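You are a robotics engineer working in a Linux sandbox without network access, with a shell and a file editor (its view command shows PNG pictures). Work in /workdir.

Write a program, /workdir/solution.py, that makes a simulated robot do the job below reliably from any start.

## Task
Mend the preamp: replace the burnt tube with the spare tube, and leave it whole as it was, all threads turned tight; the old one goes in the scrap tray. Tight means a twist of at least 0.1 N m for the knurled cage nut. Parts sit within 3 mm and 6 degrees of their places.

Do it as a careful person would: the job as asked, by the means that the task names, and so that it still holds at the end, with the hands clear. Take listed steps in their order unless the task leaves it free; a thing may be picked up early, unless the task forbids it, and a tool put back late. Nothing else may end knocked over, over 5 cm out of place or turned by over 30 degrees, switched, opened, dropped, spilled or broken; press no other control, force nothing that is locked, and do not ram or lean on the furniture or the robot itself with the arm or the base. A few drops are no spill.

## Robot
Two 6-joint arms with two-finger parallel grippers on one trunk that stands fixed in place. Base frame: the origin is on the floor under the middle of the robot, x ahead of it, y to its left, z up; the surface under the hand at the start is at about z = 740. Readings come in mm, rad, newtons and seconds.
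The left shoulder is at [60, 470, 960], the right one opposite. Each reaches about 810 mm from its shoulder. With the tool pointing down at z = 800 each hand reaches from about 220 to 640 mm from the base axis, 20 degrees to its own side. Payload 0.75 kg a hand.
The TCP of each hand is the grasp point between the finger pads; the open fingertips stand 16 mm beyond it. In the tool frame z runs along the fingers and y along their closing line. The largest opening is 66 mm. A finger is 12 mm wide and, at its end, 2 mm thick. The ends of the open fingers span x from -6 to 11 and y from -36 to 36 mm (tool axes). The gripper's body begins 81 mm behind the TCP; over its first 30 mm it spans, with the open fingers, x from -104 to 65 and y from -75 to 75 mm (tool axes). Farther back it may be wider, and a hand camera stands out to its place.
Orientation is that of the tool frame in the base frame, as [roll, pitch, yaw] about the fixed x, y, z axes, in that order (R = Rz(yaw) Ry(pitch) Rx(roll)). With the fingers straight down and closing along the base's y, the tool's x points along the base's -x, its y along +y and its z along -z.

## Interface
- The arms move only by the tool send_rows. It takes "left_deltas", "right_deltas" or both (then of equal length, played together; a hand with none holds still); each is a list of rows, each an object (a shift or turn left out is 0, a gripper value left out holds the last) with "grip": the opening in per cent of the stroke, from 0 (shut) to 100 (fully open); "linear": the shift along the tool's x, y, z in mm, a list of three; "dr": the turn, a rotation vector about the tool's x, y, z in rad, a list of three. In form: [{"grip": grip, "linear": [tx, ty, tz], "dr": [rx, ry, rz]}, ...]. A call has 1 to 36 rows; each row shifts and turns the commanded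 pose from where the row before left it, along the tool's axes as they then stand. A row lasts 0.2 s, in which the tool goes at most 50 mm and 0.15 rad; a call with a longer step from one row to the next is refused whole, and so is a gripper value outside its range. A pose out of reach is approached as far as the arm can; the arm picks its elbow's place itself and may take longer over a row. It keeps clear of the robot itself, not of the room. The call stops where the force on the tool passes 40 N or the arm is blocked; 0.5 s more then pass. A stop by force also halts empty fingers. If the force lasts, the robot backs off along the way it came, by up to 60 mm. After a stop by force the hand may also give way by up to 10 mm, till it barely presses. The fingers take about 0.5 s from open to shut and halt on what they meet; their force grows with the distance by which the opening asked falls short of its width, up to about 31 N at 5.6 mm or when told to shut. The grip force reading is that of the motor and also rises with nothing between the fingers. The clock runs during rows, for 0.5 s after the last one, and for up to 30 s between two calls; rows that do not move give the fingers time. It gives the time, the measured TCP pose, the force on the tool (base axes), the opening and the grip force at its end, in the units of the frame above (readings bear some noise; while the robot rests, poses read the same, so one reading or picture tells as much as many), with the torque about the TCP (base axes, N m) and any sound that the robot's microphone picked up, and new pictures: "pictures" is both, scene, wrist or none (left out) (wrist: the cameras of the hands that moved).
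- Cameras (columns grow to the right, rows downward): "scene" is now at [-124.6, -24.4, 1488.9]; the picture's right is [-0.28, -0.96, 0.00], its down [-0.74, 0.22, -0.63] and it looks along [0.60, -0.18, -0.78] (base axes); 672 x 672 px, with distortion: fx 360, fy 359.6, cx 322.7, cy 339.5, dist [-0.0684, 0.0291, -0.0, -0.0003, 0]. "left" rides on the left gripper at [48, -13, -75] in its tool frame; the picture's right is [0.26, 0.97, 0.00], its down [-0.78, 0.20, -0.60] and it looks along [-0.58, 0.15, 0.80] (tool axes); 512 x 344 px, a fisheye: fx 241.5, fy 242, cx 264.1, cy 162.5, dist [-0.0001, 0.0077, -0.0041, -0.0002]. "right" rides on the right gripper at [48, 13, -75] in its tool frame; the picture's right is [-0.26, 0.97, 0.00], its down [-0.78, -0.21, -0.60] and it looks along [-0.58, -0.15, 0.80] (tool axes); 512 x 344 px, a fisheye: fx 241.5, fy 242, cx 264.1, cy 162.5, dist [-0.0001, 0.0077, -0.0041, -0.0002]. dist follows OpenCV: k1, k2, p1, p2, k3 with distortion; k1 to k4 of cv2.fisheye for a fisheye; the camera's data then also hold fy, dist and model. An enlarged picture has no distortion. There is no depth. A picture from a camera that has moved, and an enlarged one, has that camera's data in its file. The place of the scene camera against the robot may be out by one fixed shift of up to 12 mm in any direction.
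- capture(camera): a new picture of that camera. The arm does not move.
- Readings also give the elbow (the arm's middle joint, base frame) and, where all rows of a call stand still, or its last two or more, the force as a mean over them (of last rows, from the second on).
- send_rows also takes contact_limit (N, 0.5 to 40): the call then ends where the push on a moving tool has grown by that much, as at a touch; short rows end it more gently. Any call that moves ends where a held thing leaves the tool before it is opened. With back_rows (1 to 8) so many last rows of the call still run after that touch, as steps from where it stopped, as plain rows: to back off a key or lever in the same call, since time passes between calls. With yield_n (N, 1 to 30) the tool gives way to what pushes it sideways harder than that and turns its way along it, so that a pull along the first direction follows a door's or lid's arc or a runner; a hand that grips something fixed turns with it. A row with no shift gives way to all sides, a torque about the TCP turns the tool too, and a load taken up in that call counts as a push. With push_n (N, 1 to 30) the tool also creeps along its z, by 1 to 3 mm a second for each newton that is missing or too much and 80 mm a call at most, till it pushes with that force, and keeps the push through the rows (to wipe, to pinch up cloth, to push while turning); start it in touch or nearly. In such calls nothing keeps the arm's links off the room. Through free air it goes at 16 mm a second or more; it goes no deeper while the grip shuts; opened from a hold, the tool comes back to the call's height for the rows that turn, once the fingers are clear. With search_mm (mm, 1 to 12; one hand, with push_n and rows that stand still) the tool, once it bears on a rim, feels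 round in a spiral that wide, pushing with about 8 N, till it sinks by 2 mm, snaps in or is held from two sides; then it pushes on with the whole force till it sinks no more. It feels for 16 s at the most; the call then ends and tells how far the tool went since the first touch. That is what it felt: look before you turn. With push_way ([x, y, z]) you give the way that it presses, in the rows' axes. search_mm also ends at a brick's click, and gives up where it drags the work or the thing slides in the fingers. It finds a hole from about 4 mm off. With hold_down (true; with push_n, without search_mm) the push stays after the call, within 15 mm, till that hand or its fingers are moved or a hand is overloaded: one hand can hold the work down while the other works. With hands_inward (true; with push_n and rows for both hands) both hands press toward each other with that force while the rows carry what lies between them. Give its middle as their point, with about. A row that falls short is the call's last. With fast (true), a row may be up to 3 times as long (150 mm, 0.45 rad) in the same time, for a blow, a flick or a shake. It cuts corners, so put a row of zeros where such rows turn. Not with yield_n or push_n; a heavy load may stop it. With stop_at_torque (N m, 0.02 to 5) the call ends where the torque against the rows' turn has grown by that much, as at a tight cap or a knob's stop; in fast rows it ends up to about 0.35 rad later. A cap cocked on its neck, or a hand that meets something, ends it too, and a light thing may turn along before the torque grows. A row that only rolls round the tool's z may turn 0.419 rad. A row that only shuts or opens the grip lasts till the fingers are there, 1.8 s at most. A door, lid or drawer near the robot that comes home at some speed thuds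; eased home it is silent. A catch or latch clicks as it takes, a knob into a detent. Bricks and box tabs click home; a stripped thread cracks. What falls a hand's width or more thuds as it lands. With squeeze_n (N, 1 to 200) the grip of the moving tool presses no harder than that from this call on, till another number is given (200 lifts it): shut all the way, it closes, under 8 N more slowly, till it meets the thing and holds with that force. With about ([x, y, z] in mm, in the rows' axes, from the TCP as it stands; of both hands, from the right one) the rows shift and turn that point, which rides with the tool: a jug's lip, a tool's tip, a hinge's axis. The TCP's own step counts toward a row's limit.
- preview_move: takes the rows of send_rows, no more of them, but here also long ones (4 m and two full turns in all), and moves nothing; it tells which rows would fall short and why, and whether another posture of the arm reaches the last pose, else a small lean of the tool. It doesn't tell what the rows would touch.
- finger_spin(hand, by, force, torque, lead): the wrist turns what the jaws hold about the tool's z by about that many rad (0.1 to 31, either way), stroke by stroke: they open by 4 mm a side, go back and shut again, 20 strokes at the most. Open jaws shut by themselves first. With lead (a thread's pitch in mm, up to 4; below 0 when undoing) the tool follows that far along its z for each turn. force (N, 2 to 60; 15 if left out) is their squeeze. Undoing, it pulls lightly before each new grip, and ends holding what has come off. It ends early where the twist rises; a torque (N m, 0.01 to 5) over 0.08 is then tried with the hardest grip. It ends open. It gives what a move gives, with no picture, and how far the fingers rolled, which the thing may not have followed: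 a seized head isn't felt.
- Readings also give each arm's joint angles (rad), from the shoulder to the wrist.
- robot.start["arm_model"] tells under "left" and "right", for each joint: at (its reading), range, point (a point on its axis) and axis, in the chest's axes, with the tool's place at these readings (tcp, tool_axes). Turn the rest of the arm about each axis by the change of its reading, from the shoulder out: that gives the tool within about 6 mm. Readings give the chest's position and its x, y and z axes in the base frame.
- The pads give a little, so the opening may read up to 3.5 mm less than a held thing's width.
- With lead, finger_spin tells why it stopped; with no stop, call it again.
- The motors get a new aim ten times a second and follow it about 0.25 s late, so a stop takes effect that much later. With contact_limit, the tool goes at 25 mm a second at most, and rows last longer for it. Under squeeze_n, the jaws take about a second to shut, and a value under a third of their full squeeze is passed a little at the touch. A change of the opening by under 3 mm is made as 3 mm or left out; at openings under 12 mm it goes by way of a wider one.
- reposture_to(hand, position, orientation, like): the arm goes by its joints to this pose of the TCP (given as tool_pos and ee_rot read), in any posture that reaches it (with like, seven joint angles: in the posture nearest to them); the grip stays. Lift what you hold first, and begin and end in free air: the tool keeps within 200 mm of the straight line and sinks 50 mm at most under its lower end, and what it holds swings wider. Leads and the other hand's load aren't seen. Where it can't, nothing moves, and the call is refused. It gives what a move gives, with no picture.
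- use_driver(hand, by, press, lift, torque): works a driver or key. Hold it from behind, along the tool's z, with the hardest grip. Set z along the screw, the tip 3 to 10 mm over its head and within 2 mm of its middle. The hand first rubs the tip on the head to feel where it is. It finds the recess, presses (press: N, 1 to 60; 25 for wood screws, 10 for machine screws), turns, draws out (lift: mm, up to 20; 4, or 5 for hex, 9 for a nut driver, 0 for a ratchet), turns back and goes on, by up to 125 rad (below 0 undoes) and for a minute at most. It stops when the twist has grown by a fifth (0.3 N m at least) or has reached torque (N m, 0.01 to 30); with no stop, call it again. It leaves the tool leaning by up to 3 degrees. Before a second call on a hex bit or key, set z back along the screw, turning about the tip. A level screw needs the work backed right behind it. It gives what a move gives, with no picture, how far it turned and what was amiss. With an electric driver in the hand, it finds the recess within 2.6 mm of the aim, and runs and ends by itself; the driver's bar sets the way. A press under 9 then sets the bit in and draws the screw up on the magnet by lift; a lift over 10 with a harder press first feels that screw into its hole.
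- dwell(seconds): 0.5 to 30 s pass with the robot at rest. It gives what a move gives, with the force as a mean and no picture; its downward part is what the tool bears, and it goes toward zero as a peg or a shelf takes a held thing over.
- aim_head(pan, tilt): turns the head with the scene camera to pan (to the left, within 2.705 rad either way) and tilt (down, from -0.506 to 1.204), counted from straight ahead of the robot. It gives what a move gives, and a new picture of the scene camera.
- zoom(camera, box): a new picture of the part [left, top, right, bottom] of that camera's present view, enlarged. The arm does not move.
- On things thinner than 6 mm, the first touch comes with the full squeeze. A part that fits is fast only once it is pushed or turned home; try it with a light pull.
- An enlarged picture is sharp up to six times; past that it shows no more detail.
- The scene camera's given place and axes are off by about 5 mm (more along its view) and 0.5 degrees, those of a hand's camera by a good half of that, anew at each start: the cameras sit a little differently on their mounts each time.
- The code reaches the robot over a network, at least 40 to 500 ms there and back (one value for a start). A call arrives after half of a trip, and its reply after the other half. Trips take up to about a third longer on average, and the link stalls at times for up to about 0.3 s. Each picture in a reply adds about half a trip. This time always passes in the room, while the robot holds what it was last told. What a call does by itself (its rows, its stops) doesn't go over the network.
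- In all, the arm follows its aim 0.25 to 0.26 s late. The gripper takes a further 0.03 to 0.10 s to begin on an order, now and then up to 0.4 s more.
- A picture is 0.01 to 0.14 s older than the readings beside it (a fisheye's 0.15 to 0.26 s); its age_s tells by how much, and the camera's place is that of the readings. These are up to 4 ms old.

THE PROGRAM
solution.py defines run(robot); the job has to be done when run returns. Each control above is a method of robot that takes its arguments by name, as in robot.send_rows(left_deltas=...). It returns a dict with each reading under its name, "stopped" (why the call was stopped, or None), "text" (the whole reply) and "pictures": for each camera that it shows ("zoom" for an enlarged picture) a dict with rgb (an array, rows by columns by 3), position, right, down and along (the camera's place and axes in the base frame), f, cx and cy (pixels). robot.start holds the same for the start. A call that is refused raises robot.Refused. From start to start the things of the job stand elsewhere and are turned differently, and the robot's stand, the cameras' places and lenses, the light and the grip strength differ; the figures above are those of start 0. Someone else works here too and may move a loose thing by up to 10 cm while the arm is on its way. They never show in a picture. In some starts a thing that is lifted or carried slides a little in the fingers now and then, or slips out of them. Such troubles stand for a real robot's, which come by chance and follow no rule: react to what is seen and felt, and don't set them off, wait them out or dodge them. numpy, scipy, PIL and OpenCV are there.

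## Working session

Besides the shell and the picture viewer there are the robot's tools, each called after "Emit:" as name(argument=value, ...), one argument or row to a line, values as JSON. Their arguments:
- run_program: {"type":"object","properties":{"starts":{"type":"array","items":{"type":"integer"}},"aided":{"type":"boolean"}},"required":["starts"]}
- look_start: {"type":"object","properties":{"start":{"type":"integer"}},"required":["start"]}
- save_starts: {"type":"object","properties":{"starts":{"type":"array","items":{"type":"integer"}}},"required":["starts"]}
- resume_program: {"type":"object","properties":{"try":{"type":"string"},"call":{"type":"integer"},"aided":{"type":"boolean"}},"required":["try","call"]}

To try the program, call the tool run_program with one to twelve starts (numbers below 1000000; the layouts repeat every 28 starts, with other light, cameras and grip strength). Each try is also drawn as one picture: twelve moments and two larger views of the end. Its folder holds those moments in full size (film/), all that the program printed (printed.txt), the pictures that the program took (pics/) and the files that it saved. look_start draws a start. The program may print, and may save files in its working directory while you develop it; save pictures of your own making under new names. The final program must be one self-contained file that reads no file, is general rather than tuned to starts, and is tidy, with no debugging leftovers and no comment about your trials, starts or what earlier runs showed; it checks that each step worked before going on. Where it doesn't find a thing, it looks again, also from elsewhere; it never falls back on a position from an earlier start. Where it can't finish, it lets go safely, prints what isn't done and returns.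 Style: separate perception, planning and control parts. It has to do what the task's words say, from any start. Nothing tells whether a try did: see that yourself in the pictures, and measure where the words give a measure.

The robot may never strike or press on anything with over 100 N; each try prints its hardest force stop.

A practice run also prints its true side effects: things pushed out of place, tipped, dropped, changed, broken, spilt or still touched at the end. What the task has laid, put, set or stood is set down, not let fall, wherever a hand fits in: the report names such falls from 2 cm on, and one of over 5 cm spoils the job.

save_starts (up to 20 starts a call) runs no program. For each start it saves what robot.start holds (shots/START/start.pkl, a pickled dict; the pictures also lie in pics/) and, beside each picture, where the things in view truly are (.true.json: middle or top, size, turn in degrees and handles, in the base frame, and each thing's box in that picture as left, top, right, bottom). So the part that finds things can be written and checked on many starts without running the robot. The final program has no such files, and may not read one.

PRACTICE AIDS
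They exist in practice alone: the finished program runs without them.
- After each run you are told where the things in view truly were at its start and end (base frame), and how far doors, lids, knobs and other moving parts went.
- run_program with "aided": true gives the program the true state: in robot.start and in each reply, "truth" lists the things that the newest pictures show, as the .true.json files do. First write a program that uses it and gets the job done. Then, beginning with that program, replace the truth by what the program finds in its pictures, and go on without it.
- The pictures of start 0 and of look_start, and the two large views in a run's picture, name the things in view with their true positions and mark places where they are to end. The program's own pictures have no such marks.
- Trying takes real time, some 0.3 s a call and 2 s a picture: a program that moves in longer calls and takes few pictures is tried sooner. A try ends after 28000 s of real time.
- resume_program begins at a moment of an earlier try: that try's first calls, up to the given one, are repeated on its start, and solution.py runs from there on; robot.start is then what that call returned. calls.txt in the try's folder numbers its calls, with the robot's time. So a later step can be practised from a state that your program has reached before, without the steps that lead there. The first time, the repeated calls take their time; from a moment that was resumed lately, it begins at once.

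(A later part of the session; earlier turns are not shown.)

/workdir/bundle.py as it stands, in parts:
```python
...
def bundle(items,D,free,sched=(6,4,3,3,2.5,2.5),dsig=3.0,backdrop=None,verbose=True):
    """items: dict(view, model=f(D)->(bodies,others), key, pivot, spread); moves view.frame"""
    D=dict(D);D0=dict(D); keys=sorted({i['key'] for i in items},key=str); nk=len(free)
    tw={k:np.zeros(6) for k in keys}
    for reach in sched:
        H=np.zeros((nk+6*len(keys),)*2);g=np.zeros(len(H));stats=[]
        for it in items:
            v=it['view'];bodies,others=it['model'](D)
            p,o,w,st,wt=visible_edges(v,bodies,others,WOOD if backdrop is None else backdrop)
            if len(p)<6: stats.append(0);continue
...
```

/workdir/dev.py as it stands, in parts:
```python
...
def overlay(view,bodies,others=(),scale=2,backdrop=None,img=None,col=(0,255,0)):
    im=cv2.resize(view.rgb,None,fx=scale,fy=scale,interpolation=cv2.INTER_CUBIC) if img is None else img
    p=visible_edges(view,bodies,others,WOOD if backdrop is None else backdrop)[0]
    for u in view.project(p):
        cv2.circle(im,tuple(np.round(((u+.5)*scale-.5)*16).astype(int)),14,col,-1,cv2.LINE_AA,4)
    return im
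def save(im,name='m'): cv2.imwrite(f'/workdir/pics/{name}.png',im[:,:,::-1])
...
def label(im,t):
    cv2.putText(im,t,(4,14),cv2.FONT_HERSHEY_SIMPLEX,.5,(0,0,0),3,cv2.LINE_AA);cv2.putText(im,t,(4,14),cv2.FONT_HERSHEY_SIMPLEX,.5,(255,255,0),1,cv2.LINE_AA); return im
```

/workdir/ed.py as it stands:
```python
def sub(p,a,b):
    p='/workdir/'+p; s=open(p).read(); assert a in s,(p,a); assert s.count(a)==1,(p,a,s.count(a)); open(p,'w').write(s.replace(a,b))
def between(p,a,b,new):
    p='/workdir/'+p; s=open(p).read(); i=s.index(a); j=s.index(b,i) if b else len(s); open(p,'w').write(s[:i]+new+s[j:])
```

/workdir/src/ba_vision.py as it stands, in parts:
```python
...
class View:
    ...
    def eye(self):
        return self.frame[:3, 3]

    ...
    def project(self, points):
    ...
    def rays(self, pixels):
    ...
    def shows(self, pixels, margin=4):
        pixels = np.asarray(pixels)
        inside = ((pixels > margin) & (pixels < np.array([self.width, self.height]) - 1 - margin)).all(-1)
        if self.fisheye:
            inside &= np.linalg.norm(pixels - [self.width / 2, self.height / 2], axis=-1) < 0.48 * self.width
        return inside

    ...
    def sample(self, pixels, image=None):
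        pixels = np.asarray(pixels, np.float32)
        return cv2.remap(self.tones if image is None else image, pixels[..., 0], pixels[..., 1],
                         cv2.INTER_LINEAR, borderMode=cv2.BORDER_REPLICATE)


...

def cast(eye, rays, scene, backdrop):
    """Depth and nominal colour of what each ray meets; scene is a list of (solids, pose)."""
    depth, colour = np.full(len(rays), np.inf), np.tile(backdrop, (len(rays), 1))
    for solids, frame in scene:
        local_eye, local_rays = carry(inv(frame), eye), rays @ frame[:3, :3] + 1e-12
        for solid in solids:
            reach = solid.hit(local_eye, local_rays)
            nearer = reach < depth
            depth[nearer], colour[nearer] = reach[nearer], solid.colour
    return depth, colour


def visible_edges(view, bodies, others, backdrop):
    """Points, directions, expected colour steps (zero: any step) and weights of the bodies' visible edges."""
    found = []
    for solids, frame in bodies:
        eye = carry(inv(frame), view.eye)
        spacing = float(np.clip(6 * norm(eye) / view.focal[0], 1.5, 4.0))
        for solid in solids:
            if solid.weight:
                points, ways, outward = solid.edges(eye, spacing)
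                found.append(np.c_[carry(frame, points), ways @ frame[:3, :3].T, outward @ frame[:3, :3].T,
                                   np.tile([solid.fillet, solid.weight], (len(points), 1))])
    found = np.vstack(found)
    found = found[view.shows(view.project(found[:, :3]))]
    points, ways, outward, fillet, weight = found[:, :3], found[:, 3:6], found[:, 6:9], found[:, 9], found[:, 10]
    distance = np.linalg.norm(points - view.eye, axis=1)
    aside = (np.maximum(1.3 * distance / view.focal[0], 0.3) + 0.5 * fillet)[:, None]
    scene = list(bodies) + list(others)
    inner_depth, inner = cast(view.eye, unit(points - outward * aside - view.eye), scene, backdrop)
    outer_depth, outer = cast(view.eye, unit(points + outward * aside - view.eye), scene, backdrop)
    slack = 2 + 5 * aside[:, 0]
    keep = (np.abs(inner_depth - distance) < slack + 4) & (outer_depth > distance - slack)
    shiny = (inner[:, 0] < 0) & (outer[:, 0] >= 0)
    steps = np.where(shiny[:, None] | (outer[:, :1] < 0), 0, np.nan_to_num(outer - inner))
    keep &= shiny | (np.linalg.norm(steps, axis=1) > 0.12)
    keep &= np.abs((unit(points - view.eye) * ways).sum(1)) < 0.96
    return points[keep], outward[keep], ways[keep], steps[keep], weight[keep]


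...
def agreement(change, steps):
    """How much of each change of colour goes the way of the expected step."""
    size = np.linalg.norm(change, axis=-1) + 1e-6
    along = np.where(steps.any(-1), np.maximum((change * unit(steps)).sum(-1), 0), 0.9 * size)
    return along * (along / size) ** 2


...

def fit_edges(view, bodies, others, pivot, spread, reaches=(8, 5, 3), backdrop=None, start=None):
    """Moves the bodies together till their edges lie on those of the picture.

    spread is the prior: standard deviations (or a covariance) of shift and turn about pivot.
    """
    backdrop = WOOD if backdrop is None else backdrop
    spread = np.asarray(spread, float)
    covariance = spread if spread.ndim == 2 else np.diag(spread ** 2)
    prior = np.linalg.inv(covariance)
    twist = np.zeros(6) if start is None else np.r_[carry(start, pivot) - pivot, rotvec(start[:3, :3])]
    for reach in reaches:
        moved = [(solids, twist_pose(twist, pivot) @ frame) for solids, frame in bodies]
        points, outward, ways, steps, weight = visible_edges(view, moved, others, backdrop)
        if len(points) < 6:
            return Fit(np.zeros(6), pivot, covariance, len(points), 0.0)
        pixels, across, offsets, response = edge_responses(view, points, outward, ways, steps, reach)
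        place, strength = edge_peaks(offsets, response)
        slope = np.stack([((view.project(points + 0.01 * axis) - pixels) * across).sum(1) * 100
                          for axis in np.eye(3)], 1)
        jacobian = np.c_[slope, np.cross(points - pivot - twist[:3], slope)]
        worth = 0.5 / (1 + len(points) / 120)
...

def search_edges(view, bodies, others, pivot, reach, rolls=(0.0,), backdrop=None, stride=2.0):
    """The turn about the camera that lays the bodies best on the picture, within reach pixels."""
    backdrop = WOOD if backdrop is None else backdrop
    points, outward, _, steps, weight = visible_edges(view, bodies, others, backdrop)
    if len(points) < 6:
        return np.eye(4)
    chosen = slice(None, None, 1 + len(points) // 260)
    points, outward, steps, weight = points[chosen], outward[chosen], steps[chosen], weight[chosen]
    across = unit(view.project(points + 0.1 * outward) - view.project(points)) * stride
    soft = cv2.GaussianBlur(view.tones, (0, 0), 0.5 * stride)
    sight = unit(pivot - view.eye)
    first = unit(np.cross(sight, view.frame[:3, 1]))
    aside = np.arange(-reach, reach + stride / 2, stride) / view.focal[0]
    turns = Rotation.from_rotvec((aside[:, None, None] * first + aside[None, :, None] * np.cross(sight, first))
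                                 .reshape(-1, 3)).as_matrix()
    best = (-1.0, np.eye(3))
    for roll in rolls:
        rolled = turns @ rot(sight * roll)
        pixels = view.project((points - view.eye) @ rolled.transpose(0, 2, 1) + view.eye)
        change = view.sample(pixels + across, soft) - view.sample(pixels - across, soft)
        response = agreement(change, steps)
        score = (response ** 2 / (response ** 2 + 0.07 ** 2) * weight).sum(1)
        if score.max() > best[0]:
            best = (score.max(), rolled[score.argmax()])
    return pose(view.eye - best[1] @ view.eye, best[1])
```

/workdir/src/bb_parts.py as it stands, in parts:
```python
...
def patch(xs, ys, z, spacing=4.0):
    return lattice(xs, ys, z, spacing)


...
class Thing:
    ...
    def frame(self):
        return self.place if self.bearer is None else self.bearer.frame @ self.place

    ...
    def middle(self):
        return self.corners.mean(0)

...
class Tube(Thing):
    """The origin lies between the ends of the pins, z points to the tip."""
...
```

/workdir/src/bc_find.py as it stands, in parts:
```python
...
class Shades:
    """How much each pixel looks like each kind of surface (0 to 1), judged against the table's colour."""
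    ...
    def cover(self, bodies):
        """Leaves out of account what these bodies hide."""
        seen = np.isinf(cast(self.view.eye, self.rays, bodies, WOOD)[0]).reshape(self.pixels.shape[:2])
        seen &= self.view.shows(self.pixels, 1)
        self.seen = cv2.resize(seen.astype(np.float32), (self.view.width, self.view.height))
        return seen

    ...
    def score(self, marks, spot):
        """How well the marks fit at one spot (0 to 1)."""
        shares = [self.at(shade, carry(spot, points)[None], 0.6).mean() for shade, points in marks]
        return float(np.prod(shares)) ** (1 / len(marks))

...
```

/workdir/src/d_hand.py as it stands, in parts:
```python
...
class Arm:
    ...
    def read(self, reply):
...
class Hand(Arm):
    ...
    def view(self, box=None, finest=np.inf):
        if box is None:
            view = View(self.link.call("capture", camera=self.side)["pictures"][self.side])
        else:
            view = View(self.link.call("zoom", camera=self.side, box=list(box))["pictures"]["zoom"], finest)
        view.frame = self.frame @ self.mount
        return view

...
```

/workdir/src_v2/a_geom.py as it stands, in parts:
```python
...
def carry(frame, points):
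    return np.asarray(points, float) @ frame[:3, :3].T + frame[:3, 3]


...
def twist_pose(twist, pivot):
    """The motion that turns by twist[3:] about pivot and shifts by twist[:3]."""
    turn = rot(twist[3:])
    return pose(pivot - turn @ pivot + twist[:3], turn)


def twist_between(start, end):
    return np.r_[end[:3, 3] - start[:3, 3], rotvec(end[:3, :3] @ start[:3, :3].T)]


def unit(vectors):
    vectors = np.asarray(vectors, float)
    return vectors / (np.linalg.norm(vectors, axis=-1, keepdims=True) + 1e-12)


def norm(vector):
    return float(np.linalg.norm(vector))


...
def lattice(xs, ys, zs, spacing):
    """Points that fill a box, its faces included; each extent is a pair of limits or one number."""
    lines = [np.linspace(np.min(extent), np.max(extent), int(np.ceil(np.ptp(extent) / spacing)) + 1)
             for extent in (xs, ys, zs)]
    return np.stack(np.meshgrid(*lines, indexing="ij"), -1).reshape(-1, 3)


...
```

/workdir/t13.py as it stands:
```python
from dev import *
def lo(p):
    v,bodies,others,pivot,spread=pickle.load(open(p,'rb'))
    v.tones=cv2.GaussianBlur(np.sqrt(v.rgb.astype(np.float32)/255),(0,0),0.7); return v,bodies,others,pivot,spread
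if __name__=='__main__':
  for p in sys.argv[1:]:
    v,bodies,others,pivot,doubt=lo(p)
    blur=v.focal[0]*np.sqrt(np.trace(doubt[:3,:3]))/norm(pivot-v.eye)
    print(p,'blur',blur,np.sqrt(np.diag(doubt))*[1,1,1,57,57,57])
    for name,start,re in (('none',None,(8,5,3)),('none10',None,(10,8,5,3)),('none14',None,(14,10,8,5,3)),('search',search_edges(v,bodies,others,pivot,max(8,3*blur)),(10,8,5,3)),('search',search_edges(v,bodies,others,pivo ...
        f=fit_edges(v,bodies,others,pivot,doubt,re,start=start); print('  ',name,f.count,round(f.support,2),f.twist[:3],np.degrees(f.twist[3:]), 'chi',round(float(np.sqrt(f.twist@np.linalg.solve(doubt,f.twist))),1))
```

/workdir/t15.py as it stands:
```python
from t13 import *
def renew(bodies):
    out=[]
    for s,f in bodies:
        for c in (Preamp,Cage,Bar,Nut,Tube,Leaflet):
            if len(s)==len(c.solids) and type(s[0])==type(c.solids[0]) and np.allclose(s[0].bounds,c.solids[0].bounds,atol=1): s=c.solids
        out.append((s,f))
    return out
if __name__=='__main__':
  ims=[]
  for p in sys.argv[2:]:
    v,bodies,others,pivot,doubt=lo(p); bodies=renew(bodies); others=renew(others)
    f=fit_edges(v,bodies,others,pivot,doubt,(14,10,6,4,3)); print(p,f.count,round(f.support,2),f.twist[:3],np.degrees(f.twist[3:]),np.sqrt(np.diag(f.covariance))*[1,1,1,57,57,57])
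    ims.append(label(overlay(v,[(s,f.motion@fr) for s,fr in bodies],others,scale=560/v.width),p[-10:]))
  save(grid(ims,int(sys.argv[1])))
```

View /workdir/pics/m.png

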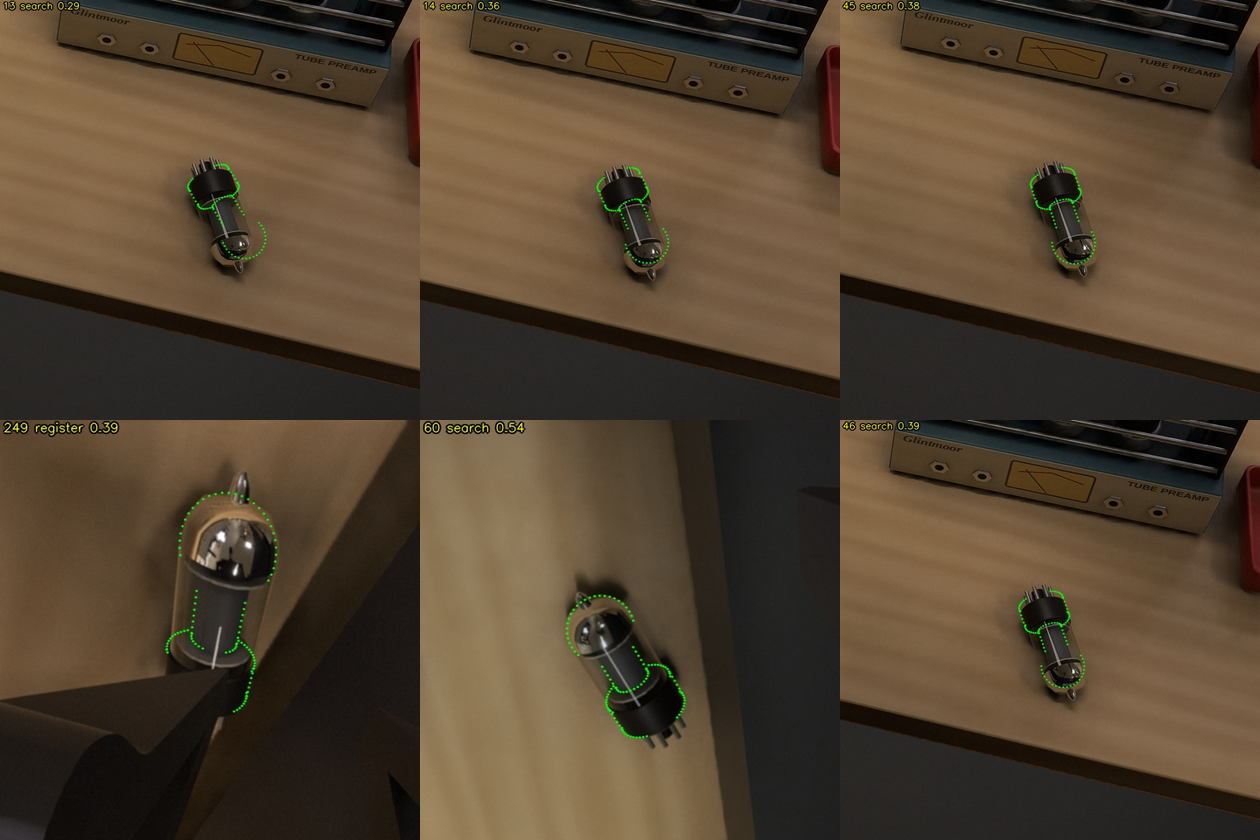

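```bash
cd /workdir && cat > t19.py <<'E'
from t15 import *
import re,time
def likeness(view,bodies,others,motions,points=None):
    """NCC of expected and seen tones, for each motion"""
    pix=view.project(points); low,high=pix.min(0),pix.max(0); pad=0.15*(high-low).max()
    grid=lattice((low[0]-pad,high[0]+pad),(low[1]-pad,high[1]+pad),0,(high-low).max()/36)[:,:2]
    grid=grid[view.shows(grid)]; rays=view.rays(grid)
    depth,colour=cast(view.eye,rays,bodies,WOOD); od,_=cast(view.eye,rays,others,WOOD)
    keep=np.isinf(od)|(depth<od); keep&=colour[:,0]>=0
    depth=np.where(np.isinf(depth),norm(points.mean(0)-view.eye),depth)
    P=(view.eye+rays*depth[:,None])[keep]; c=colour[keep]; c=(c-c.mean(0)).ravel()
    seen=view.sample(view.project(np.array([carry(m,P) for m in motions])))
    seen=(seen-seen.mean(1,keepdims=True)).reshape(len(motions),-1)
    return unit(seen)@unit(c)
TRUE={'031_start3':(347,63),'031_start4':None,'033_start0':(206,57),'033_start6':(301,-60),'033_start1':(347,368),'033_start2':(441,367),'033_start5':(298,188),'033_start7':(325,94)}
if __name__=='__main__':
  ims=[]
  for run,t in TRUE.items():
    txt=open(f'runs/{run}/printed.txt').read()
    for m in re.finditer(r'fit#(\d+) (search|register) n=(\d+) s=([\d.]+)',txt):
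        v,bodies,others,pivot,doubt=lo(f'runs/{run}/fit{int(m[1]):03}.pkl'); bodies=renew(bodies); others=renew(others)
        if len(bodies)!=1 or bodies[0][0] is not Tube.solids: continue
        T=Tube('t',bodies[0][1]); true=m[2]=='register' or (t is not None and norm(T.middle[:2]-t)<18)
        sh=Shades(v,others[-1:] if m[2]=='register' else [])
        sc=sh.score(T.marks,T.spot)
        t0=time.time()
        tw=lattice((-10,10),(-10,10),(-0.2*50,0.2*50),2)
        ms=[twist_pose(np.r_[x,y,0,0,0,a/50],T.middle) for x,y,a in tw]
        nc=likeness(v,bodies,others,ms,T.corners); k=nc.argmax(); t1=time.time()
        f=fit_edges(v,bodies,others,T.middle,(4,4,.01,1e-4,1e-4,.1),(6,4,3),start=ms[k])
        print(run[-6:],m[1],m[2],'TRUE ' if true else 'false',f'old s={m[4]} marks {sc:.2f} ncc {nc[k]:.2f} {tw[k]} new s={f.support:.2f} n={f.count} {t1-t0:.2f}s')
        if true and len(ims)<24:
            im=overlay(v,[(s,f.motion@fr) for s,fr in bodies],others,scale=1); c=v.project(T.middle).astype(int); r=int(60*v.focal[0]/norm(T.middle-v.eye))
            im=cv2.resize(im[max(c[1]-r,0):c[1]+r,max(c[0]-r,0):c[0]+r],(220,220),interpolation=cv2.INTER_AREA); ims.append(label(im,f'{run[-1]} {m[1]} {f.support:.2f}'))
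  save(grid(ims,6))
E
python t19.py > o.txt; grep TRUE o.txt; grep false o.txt | sort -k9 -n -r | head -14; grep -c false o.txt
```

```text
start3 16 search TRUE  old s=0.70 marks 0.90 ncc 0.82 [-10.   2.  -4.] new s=0.41 n=82 0.54s
start3 290 register TRUE  old s=0.64 marks 0.91 ncc 0.75 [0. 0. 0.] new s=0.56 n=120 0.27s
start3 293 register TRUE  old s=0.65 marks 0.89 ncc 0.75 [-2.  0. -2.] new s=0.61 n=127 0.27s
start3 453 register TRUE  old s=0.77 marks 0.71 ncc 0.94 [-4.  0.  0.] new s=0.61 n=49 0.15s
start4 244 register TRUE  old s=0.53 marks 0.91 ncc 0.74 [-4.  0.  4.] new s=0.29 n=110 0.25s
start4 247 register TRUE  old s=0.53 marks 0.94 ncc 0.77 [-2.  0.  2.] new s=0.59 n=136 0.35s
start4 266 register TRUE  old s=0.57 marks 0.84 ncc 0.58 [2. 0. 4.] new s=0.42 n=126 0.36s
start4 269 register TRUE  old s=0.58 marks 0.85 ncc 0.50 [2. 0. 4.] new s=0.48 n=132 0.33s
start4 295 register TRUE  old s=0.73 marks 0.42 ncc 0.74 [  4. -10.  -4.] new s=0.18 n=55 0.19s
start0 60 search TRUE  old s=0.54 marks 0.87 ncc 0.74 [-2. -8. -6.] new s=0.32 n=110 0.32s
start0 249 register TRUE  old s=0.39 marks 0.72 ncc 0.21 [ 2.  8. 10.] new s=0.17 n=65 0.24s
start0 264 search TRUE  old s=0.29 marks 0.83 ncc 0.68 [-4. 10. -2.] new s=0.35 n=113 0.39s
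start0 266 search TRUE  old s=0.12 marks 0.66 ncc 0.52 [ -4.  10. -10.] new s=0.10 n=116 0.43s
start0 273 search TRUE  old s=0.28 marks 0.92 ncc 0.78 [ 2. -6.  2.] new s=0.25 n=111 0.35s
start0 274 search TRUE  old s=0.26 marks 0.93 ncc 0.78 [  2. -10.   0.] new s=0.35 n=110 0.36s
start0 282 search TRUE  old s=0.32 marks 0.87 ncc 0.37 [ 2. 10. 10.] new s=0.26 n=65 0.44s
start0 328 search TRUE  old s=0.32 marks 0.88 ncc 0.70 [-4. 10.  0.] new s=0.31 n=113 0.38s
start0 330 search TRUE  old s=0.21 marks 0.87 ncc 0.75 [-4. 10. -2.] new s=0.35 n=111 0.33s
start0 331 search TRUE  old s=0.35 marks 0.88 ncc 0.70 [-4.  8. -4.] new s=0.32 n=114 0.39s
start0 337 search TRUE  old s=0.30 marks 0.93 ncc 0.78 [ 0. -6. -4.] new s=0.36 n=111 0.35s
start0 338 search TRUE  old s=0.35 marks 0.90 ncc 0.76 [ -2. -10.  -8.] new s=0.34 n=111 0.40s
start0 345 search TRUE  old s=0.27 marks 0.79 ncc 0.33 [ 2. 10. 10.] new s=0.11 n=56 0.49s
start0 346 search TRUE  old s=0.29 marks 0.85 ncc 0.34 [ 2. 10. 10.] new s=0.20 n=63 0.42s
start0 392 search TRUE  old s=0.28 marks 0.84 ncc 0.70 [-4. 10. -2.] new s=0.36 n=110 0.42s
start0 394 search TRUE  old s=0.24 marks 0.87 ncc 0.71 [-2. 10. -4.] new s=0.23 n=109 0.37s
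start0 395 search TRUE  old s=0.44 marks 0.86 ncc 0.74 [-4.  4. -4.] new s=0.59 n=108 0.37s
start0 401 search TRUE  old s=0.36 marks 0.92 ncc 0.76 [ -2. -10. -10.] new s=0.31 n=109 0.42s
start6 13 search TRUE  old s=0.29 marks 0.89 ncc 0.81 [-10.   4. -10.] new s=0.48 n=95 0.51s
start6 14 search TRUE  old s=0.36 marks 0.86 ncc 0.79 [-10.   2.  -8.] new s=0.58 n=95 0.38s
start6 45 search TRUE  old s=0.38 marks 0.89 ncc 0.82 [-10.   2.  -8.] new s=0.40 n=94 0.50s
start6 46 search TRUE  old s=0.39 marks 0.90 ncc 0.82 [-10.   2.  -8.] new s=0.55 n=96 0.58s
start6 52 search TRUE  old s=0.32 marks 0.89 ncc 0.81 [-10.   4. -10.] new s=0.47 n=95 0.45s
start6 53 search TRUE  old s=0.34 marks 0.91 ncc 0.81 [-10.   2.  -8.] new s=0.47 n=96 0.41s
start6 60 search TRUE  old s=0.45 marks 0.93 ncc 0.82 [-8.  0. -8.] new s=0.55 n=99 0.43s
start6 70 search TRUE  old s=0.14 marks 0.78 ncc 0.60 [-10.   6.   8.] new s=0.19 n=93 0.34s
start6 78 search TRUE  old s=0.27 marks 0.92 ncc 0.71 [ -2. -10.  10.] new s=0.22 n=91 0.44s
start6 176 search TRUE  old s=0.32 marks 0.86 ncc 0.82 [-10.   4. -10.] new s=0.50 n=95 0.56s
start6 177 search TRUE  old s=0.34 marks 0.86 ncc 0.80 [-10.   2.  -6.] new s=0.57 n=95 0.46s
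start6 255 search TRUE  old s=0.36 marks 0.88 ncc 0.84 [-10.   4. -10.] new s=0.43 n=95 0.44s
start6 256 search TRUE  old s=0.39 marks 0.87 ncc 0.82 [-10.   2.  -8.] new s=0.54 n=96 0.38s
start6 269 search TRUE  old s=0.39 marks 0.88 ncc 0.83 [-10.   4. -10.] new s=0.43 n=93 0.46s
start6 293 search TRUE  old s=0.32 marks 0.87 ncc 0.81 [-10.   4. -10.] new s=0.51 n=95 0.49s
start6 294 search TRUE  old s=0.31 marks 0.86 ncc 0.80 [-10.   2.  -6.] new s=0.60 n=95 0.35s
start6 324 search TRUE  old s=0.26 marks 0.86 ncc 0.81 [-10.   4. -10.] new s=0.50 n=95 0.46s
start6 325 search TRUE  old s=0.34 marks 0.85 ncc 0.79 [-10.   2.  -6.] new s=0.59 n=95 0.36s
start6 356 search TRUE  old s=0.27 marks 0.87 ncc 0.81 [-10.   4. -10.] new s=0.49 n=95 0.34s
start6 357 search TRUE  old s=0.43 marks 0.91 ncc 0.81 [-10.   2.  -8.] new s=0.58 n=96 0.36s
start6 363 search TRUE  old s=0.39 marks 0.89 ncc 0.80 [-10.   2.  -8.] new s=0.56 n=96 0.42s
start6 364 search TRUE  old s=0.40 marks 0.90 ncc 0.81 [-10.   2.  -8.] new s=0.57 n=96 0.46s
start6 371 search TRUE  old s=0.46 marks 0.92 ncc 0.82 [-8.  0. -8.] new s=0.60 n=99 0.58s
start6 375 register TRUE  old s=0.61 marks 0.83 ncc 0.69 [-6.  0. -6.] new s=0.26 n=129 0.36s
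start6 378 register TRUE  old s=0.64 marks 0.80 ncc 0.71 [-4.  0. -4.] new s=0.24 n=134 0.31s
start6 407 register TRUE  old s=0.82 marks 0.46 ncc 0.51 [ 4.  0. 10.] new s=0.77 n=50 0.14s
start1 13 search TRUE  old s=0.64 marks 0.90 ncc 0.79 [ -8.  -2. -10.] new s=0.60 n=71 0.43s
start1 263 register TRUE  old s=0.43 marks 0.87 ncc 0.83 [-2.  0.  4.] new s=0.34 n=125 0.29s
start1 266 register TRUE  old s=0.36 marks 0.82 ncc 0.81 [-2.  0.  4.] new s=0.32 n=131 0.30s
start1 283 register TRUE  old s=0.41 marks 0.92 ncc 0.78 [ 0.  4. -4.] new s=0.56 n=130 0.36s
start1 286 register TRUE  old s=0.54 marks 0.87 ncc 0.79 [0. 0. 2.] new s=0.40 n=128 0.34s
start1 314 register TRUE  old s=0.61 marks 0.40 ncc 0.81 [ 6. -6. 10.] new s=0.25 n=34 0.16s
start2 13 search TRUE  old s=0.44 marks 0.88 ncc 0.66 [-6. -8. -6.] new s=0.35 n=67 0.64s
start2 14 search TRUE  old s=0.29 marks 0.96 ncc 0.76 [ -8. -10.   0.] new s=0.34 n=68 0.54s
start2 45 search TRUE  old s=0.25 marks 0.96 ncc 0.76 [ -8. -10.   0.] new s=0.32 n=65 0.44s
start2 46 search TRUE  old s=0.49 marks 0.90 ncc 0.65 [-6. -8. -6.] new s=0.37 n=67 0.43s
start5 13 search TRUE  old s=0.61 marks 0.91 ncc 0.81 [-10.  -4.   4.] new s=0.39 n=88 0.57s
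start5 265 register TRUE  old s=0.59 marks 0.79 ncc 0.72 [-2.  0. -2.] new s=0.25 n=103 0.33s
start5 268 register TRUE  old s=0.60 marks 0.75 ncc 0.76 [-2.  4. -8.] new s=0.25 n=111 0.30s
start5 285 register TRUE  old s=0.61 marks 0.85 ncc 0.66 [ 0.  2. -2.] new s=0.59 n=118 0.29s
start5 288 register TRUE  old s=0.69 marks 0.82 ncc 0.58 [-2.  0. -6.] new s=0.50 n=130 0.29s
start5 317 register TRUE  old s=0.63 marks 0.47 ncc 0.82 [ 4. -2.  2.] new s=0.73 n=54 0.14s
start7 13 search TRUE  old s=0.51 marks 0.89 ncc 0.78 [-8. -2.  2.] new s=0.47 n=80 0.39s
start7 246 register TRUE  old s=0.62 marks 0.90 ncc 0.74 [0. 2. 2.] new s=0.46 n=127 0.33s
start7 249 register TRUE  old s=0.61 marks 0.89 ncc 0.74 [ 0.  0. -2.] new s=0.61 n=118 0.39s
start7 276 register TRUE  old s=0.62 marks 0.51 ncc 0.00 [-4.  0.  6.] new s=0.57 n=25 0.15s
start6 95 search false old s=0.10 marks 0.90 ncc 0.21 [ 0. 10. 10.] new s=0.09 n=58 0.51s
start6 89 search false old s=0.02 marks 0.34 ncc 0.63 [ -8. -10. -10.] new s=0.02 n=59 0.28s
start6 88 search false old s=0.16 marks 0.36 ncc 0.68 [10. -2. -6.] new s=0.19 n=81 0.33s
start6 87 search false old s=0.05 marks 0.62 ncc 0.70 [ 6.  8. -2.] new s=0.15 n=89 0.32s
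start6 86 search false old s=0.23 marks 0.72 ncc 0.68 [-6. -2. -6.] new s=0.10 n=88 0.31s
start6 81 search false old s=0.12 marks 0.86 ncc 0.32 [-2.  6.  2.] new s=0.11 n=66 0.28s
start6 80 search false old s=0.14 marks 0.88 ncc 0.38 [ -4. -10. -10.] new s=0.11 n=60 0.30s
start6 79 search false old s=0.13 marks 0.84 ncc 0.30 [ -8.  -6. -10.] new s=0.08 n=75 0.41s
start6 72 search false old s=0.32 marks 0.85 ncc 0.19 [ 2. 10. 10.] new s=0.14 n=77 0.34s
start6 71 search false old s=0.10 marks 0.76 ncc 0.31 [10. 10. -6.] new s=0.05 n=99 0.41s
start6 69 search false old s=0.27 marks 0.92 ncc 0.74 [ -2.  10. -10.] new s=0.18 n=89 0.47s
start6 63 search false old s=0.07 marks 0.66 ncc 0.28 [10.  0. 10.] new s=0.08 n=89 0.32s
start6 62 search false old s=0.07 marks 0.73 ncc 0.25 [-8. 10. -6.] new s=0.09 n=97 0.39s
start6 61 search false old s=0.06 marks 0.81 ncc 0.34 [ -2. -10.   6.] new s=0.03 n=83 0.28s
104
```

View /workdir/pics/m.png

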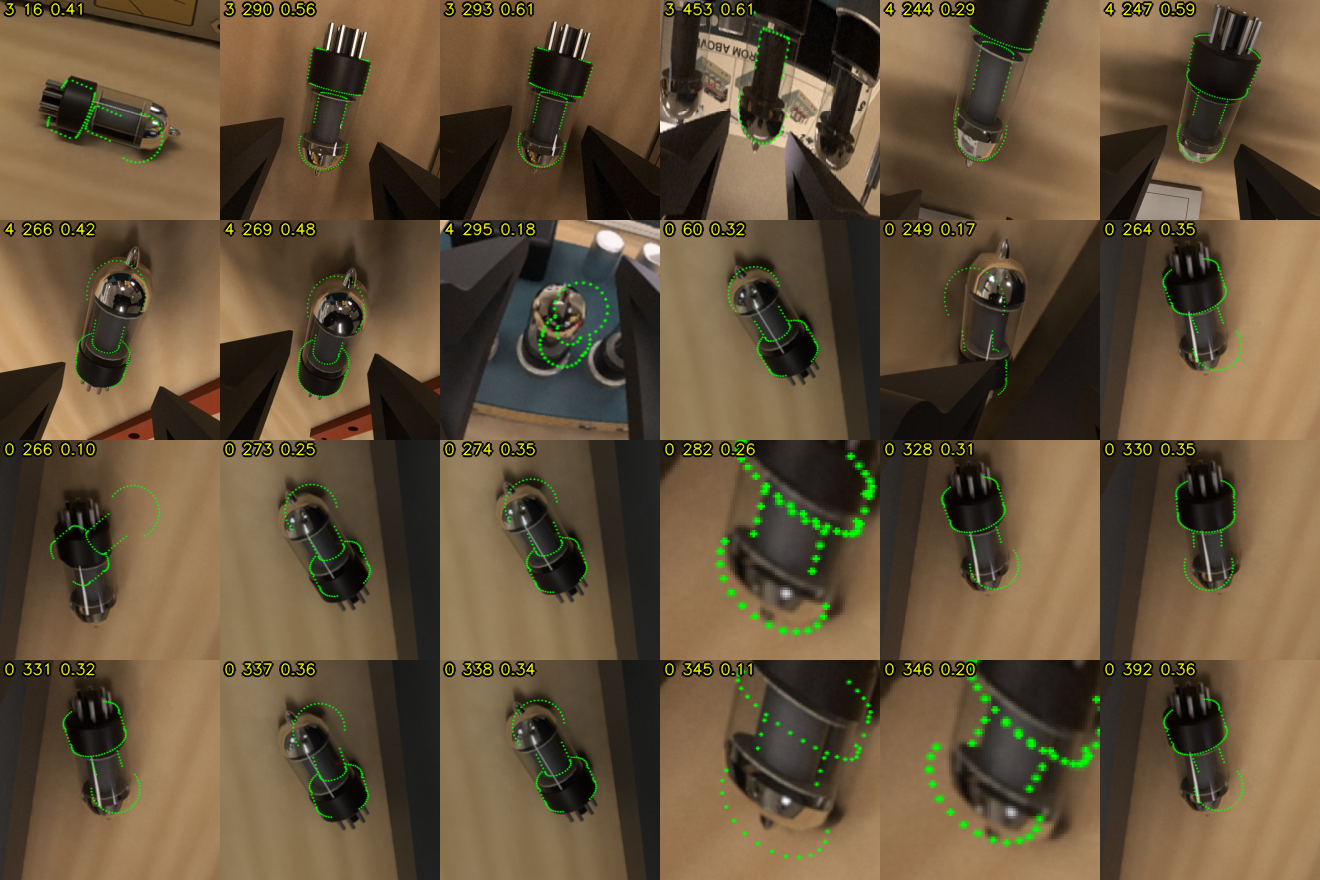

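```bash
cd /workdir && python - <<'E'
from ed import *
between('src/ba_vision.py','def search_edges(',None,'''def best_motion(view, bodies, others, motions, stride):
    """That one of many motions which lays the bodies' edges best on the picture, judged at a grain of stride pixels."""
    points, outward, _, steps, weight = visible_edges(view, bodies, others)
    if len(points) < 6:
        return np.eye(4)
    chosen = slice(None, None, 1 + len(points) // 260)
    points, outward, steps, weight = points[chosen], outward[chosen], steps[chosen], weight[chosen]
    across = unit(view.project(points + 0.1 * outward) - view.project(points)) * stride
    soft, scores = cv2.GaussianBlur(view.tones, (0, 0), 0.5 * stride), []
    for batch in np.array_split(motions, 1 + len(motions) // 1000):
        pixels = view.project(points @ batch[:, :3, :3].transpose(0, 2, 1) + batch[:, None, :3, 3])
        response = agreement(view.sample(pixels + across, soft) - view.sample(pixels - across, soft), steps)
        scores.append((response ** 2 / (response ** 2 + 0.07 ** 2) * weight).sum(1))
    return motions[np.concatenate(scores).argmax()]


def search_picture(view, bodies, others, pivot, reach, rolls=(0.0,), stride=2.0):
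    """The turn about the camera that lays the bodies best on the picture, within reach pixels."""
    sight = unit(pivot - view.eye)
    first = unit(np.cross(sight, view.frame[:3, 1]))
    aside = patch((-reach, reach), (-reach, reach), 0, stride) @ [first, np.cross(sight, first), sight] / view.focal[0]
    return best_motion(view, bodies, others, np.vstack([motions_about(view.eye, 0, aside) @ twist_pose(
        np.r_[0, 0, 0, sight * roll], view.eye) for roll in rolls]), stride)


def search_level(view, bodies, others, pivot, reach, turn):
    """The level shift (within reach mm) and turn (within turn rad) that lay the bodies best on the picture."""
    step = max(1.2, reach / 12)
    shifts = patch((-reach, reach), (-reach, reach), 0, step)
    motions = [motions_about(pivot, shifts, np.tile(Z * yaw, (len(shifts), 1))) for yaw in lattice(0, 0, (-turn, turn), 0.045)[:, 2]]
    return best_motion(view, bodies, others, np.vstack(motions), max(1.5, 0.7 * step * view.focal[0] / norm(pivot - view.eye)))
''')
sub('src/a_geom.py','''def twist_between(''','''def motions_about(pivot, shifts, turns):
    """twist_pose for many shifts and turns at once."""
    motions = np.tile(np.eye(4), (len(turns), 1, 1))
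    motions[:, :3, :3] = Rotation.from_rotvec(turns).as_matrix()
    motions[:, :3, 3] = pivot - motions[:, :3, :3] @ pivot + shifts
    return motions


def twist_between(''')
import re
for f in ('d_hand','e_bench'):
    s=open(f'src/{f}.py').read().replace('search_edges(','search_picture('); open(f'src/{f}.py','w').write(s)
s=open('src/ba_vision.py').read()
s=s.replace('def cast(eye, rays, scene, backdrop):','def cast(eye, rays, scene):').replace('np.tile(backdrop, (len(rays), 1))','np.tile(WOOD, (len(rays), 1))')
s=s.replace('def visible_edges(view, bodies, others, backdrop):','def visible_edges(view, bodies, others):').replace(', scene, backdrop)',', scene)')
s=s.replace('reaches=(8, 5, 3), backdrop=None, start=None','reaches=(8, 5, 3), start=None').replace("    backdrop = WOOD if backdrop is None else backdrop\n","").replace('moved, others, backdrop)','moved, others)')
open('src/ba_vision.py','w').write(s)
s=open('src/bc_find.py').read().replace('self.rays, bodies, WOOD)','self.rays, bodies)'); open('src/bc_find.py','w').write(s)
s=open('dev.py').read().replace('bodies,others,WOOD if backdrop is None else backdrop)','bodies,others)'); open('dev.py','w').write(s)
E
grep -n backdrop src/*.py; cat > t19.py <<'E'
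from t15 import *
import re,time
TRUE={'031_start3':(347,63),'031_start4':None,'033_start0':(206,57),'033_start6':(301,-60),'033_start1':(347,368),'033_start2':(441,367),'033_start5':(298,188),'033_start7':(325,94)}
if __name__=='__main__':
  ims=[]
  for run,t in TRUE.items():
    txt=open(f'runs/{run}/printed.txt').read(); k=0
    for m in re.finditer(r'fit#(\d+) (search|register) n=(\d+) s=([\d.]+)',txt):
        v,bodies,others,pivot,doubt=lo(f'runs/{run}/fit{int(m[1]):03}.pkl'); bodies=renew(bodies); others=renew(others)
        if len(bodies)!=1 or bodies[0][0] is not Tube.solids: continue
        T=Tube('t',bodies[0][1]); true=m[2]=='register' or (t is not None and norm(T.middle[:2]-t)<18)
        if T.middle[2]>780: continue
        sh=Shades(v,others[-1:] if m[2]=='register' else [])
        t0=time.time()
        st=search_level(v,bodies,others,T.middle,15,.27); t1=time.time()
        f=fit_edges(v,bodies,others,T.middle,(8,8,2,.02,.02,.15),(6,4,3),start=st)
        sc=sh.score(T.marks,f.motion@T.spot)
        print(run[-6:],m[1],m[2],'TRUE ' if true else 'false',f'old s={m[4]} marks {sc:.2f} new s= {f.support:.2f} n={f.count} {f.twist[[0,1,2,5]]} {t1-t0:.2f}s')
        k+=true
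        if true and len(ims)<36 and k<11:
            im=overlay(v,[(s,f.motion@fr) for s,fr in bodies],others,scale=1); c=v.project(T.middle).astype(int); r=int(60*v.focal[0]/norm(T.middle-v.eye))
            im=cv2.resize(im[max(c[1]-r,0):c[1]+r,max(c[0]-r,0):c[0]+r],(200,200),interpolation=cv2.INTER_AREA); ims.append(label(im,f'{run[-1]} {m[1]} {f.support:.2f}'))
  save(grid(ims,7))
E
python t19.py > o.txt; grep TRUE o.txt | awk '{printf "%s/%s:%s,%s ", $1,$2,$8,$11} END{print ""}' | sed 's/start//g'; grep false o.txt | sort -k11 -n -r | head -12; tail -1 o.txt
```

```text
3/16:0.87,0.70 3/290:0.91,0.66 3/293:0.89,0.69 4/244:0.87,0.66 4/247:0.92,0.72 4/266:0.87,0.42 4/269:0.87,0.63 0/60:0.87,0.57 0/249:0.73,0.35 0/264:0.87,0.57 0/266:0.73,0.21 0/273:0.87,0.56 0/274:0.87,0.55 0/282:0.88,0.61 0/328:0.89,0.62 0/330:0.89,0.60 0/331:0.88,0.58 0/337:0.86,0.58 0/338:0.87,0.55 0/345:0.58,0.28 0/346:0.75,0.36 0/392:0.86,0.59 0/394:0.87,0.56 0/395:0.87,0.61 0/401:0.87,0.55 6/13:0.81,0.49 6/14:0.80,0.50 6/45:0.79,0.57 6/46:0.78,0.58 6/52:0.82,0.47 6/53:0.80,0.56 6/60:0.86,0.60 6/70:0.67,0.19 6/78:0.84,0.58 6/176:0.83,0.46 6/177:0.84,0.51 6/255:0.81,0.55 6/256:0.81,0.56 6/269:0.82,0.58 6/293:0.80,0.57 6/294:0.79,0.59 6/324:0.79,0.55 6/325:0.82,0.55 6/356:0.80,0.59 6/357:0.81,0.58 6/363:0.80,0.58 6/364:0.78,0.55 6/371:0.84,0.63 6/375:0.81,0.62 6/378:0.82,0.66 1/13:0.92,0.68 1/263:0.87,0.42 1/266:0.80,0.34 1/283:0.93,0.47 1/286:0.88,0.63 2/13:0.82,0.47 2/14:0.69,0.42 2/45:0.70,0.44 2/46:0.84,0.47 5/13:0.85,0.63 5/265:0.81,0.60 5/268:0.75,0.61 5/285:0.83,0.63 5/288:0.82,0.71 7/13:0.85,0.53 7/246:0.89,0.63 7/249:0.91,0.56 
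start4 13 search false old s=0.48 marks 0.87 new s= 0.82 n=55 [-10.77   1.25  -1.15  -0.04] 0.06s
start0 402 search false old s=0.28 marks 0.88 new s= 0.56 n=113 [  4.51 -11.58  -0.05   0.2 ] 0.11s
start6 258 search false old s=0.16 marks 0.65 new s= 0.36 n=96 [-8.64  0.76 -0.53  0.29] 0.10s
start0 393 search false old s=0.28 marks 0.72 new s= 0.33 n=114 [ 2.65  2.77 -0.76 -0.19] 0.11s
start6 257 search false old s=0.18 marks 0.59 new s= 0.32 n=52 [ -0.13 -10.74  -0.76  -0.28] 0.06s
start0 344 search false old s=0.25 marks 0.47 new s= 0.31 n=64 [ 11.87 -12.14  -0.07   0.28] 0.06s
start0 410 search false old s=0.31 marks 0.50 new s= 0.28 n=56 [ 10.36 -11.22   0.59   0.28] 0.06s
start0 409 search false old s=0.29 marks 0.61 new s= 0.28 n=57 [ 5.88 -8.07 -0.42  0.18] 0.05s
start6 72 search false old s=0.32 marks 0.00 new s= 0.27 n=80 [ 15.47 -15.54   0.14  -0.04] 0.08s
start0 53 search false old s=0.10 marks 0.58 new s= 0.27 n=77 [15.18 -4.86  0.69  0.09] 0.08s
start6 16 search false old s=0.09 marks 0.79 new s= 0.26 n=73 [ 8.71  0.29  0.59 -0.21] 0.07s
start2 16 search false old s=0.14 marks 0.77 new s= 0.26 n=62 [ 8.49  3.22  0.69 -0.09] 0.06s
start7 249 register TRUE  old s=0.61 marks 0.91 new s= 0.56 n=116 [ 0.1  -0.92 -1.16 -0.02] 0.12s
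```

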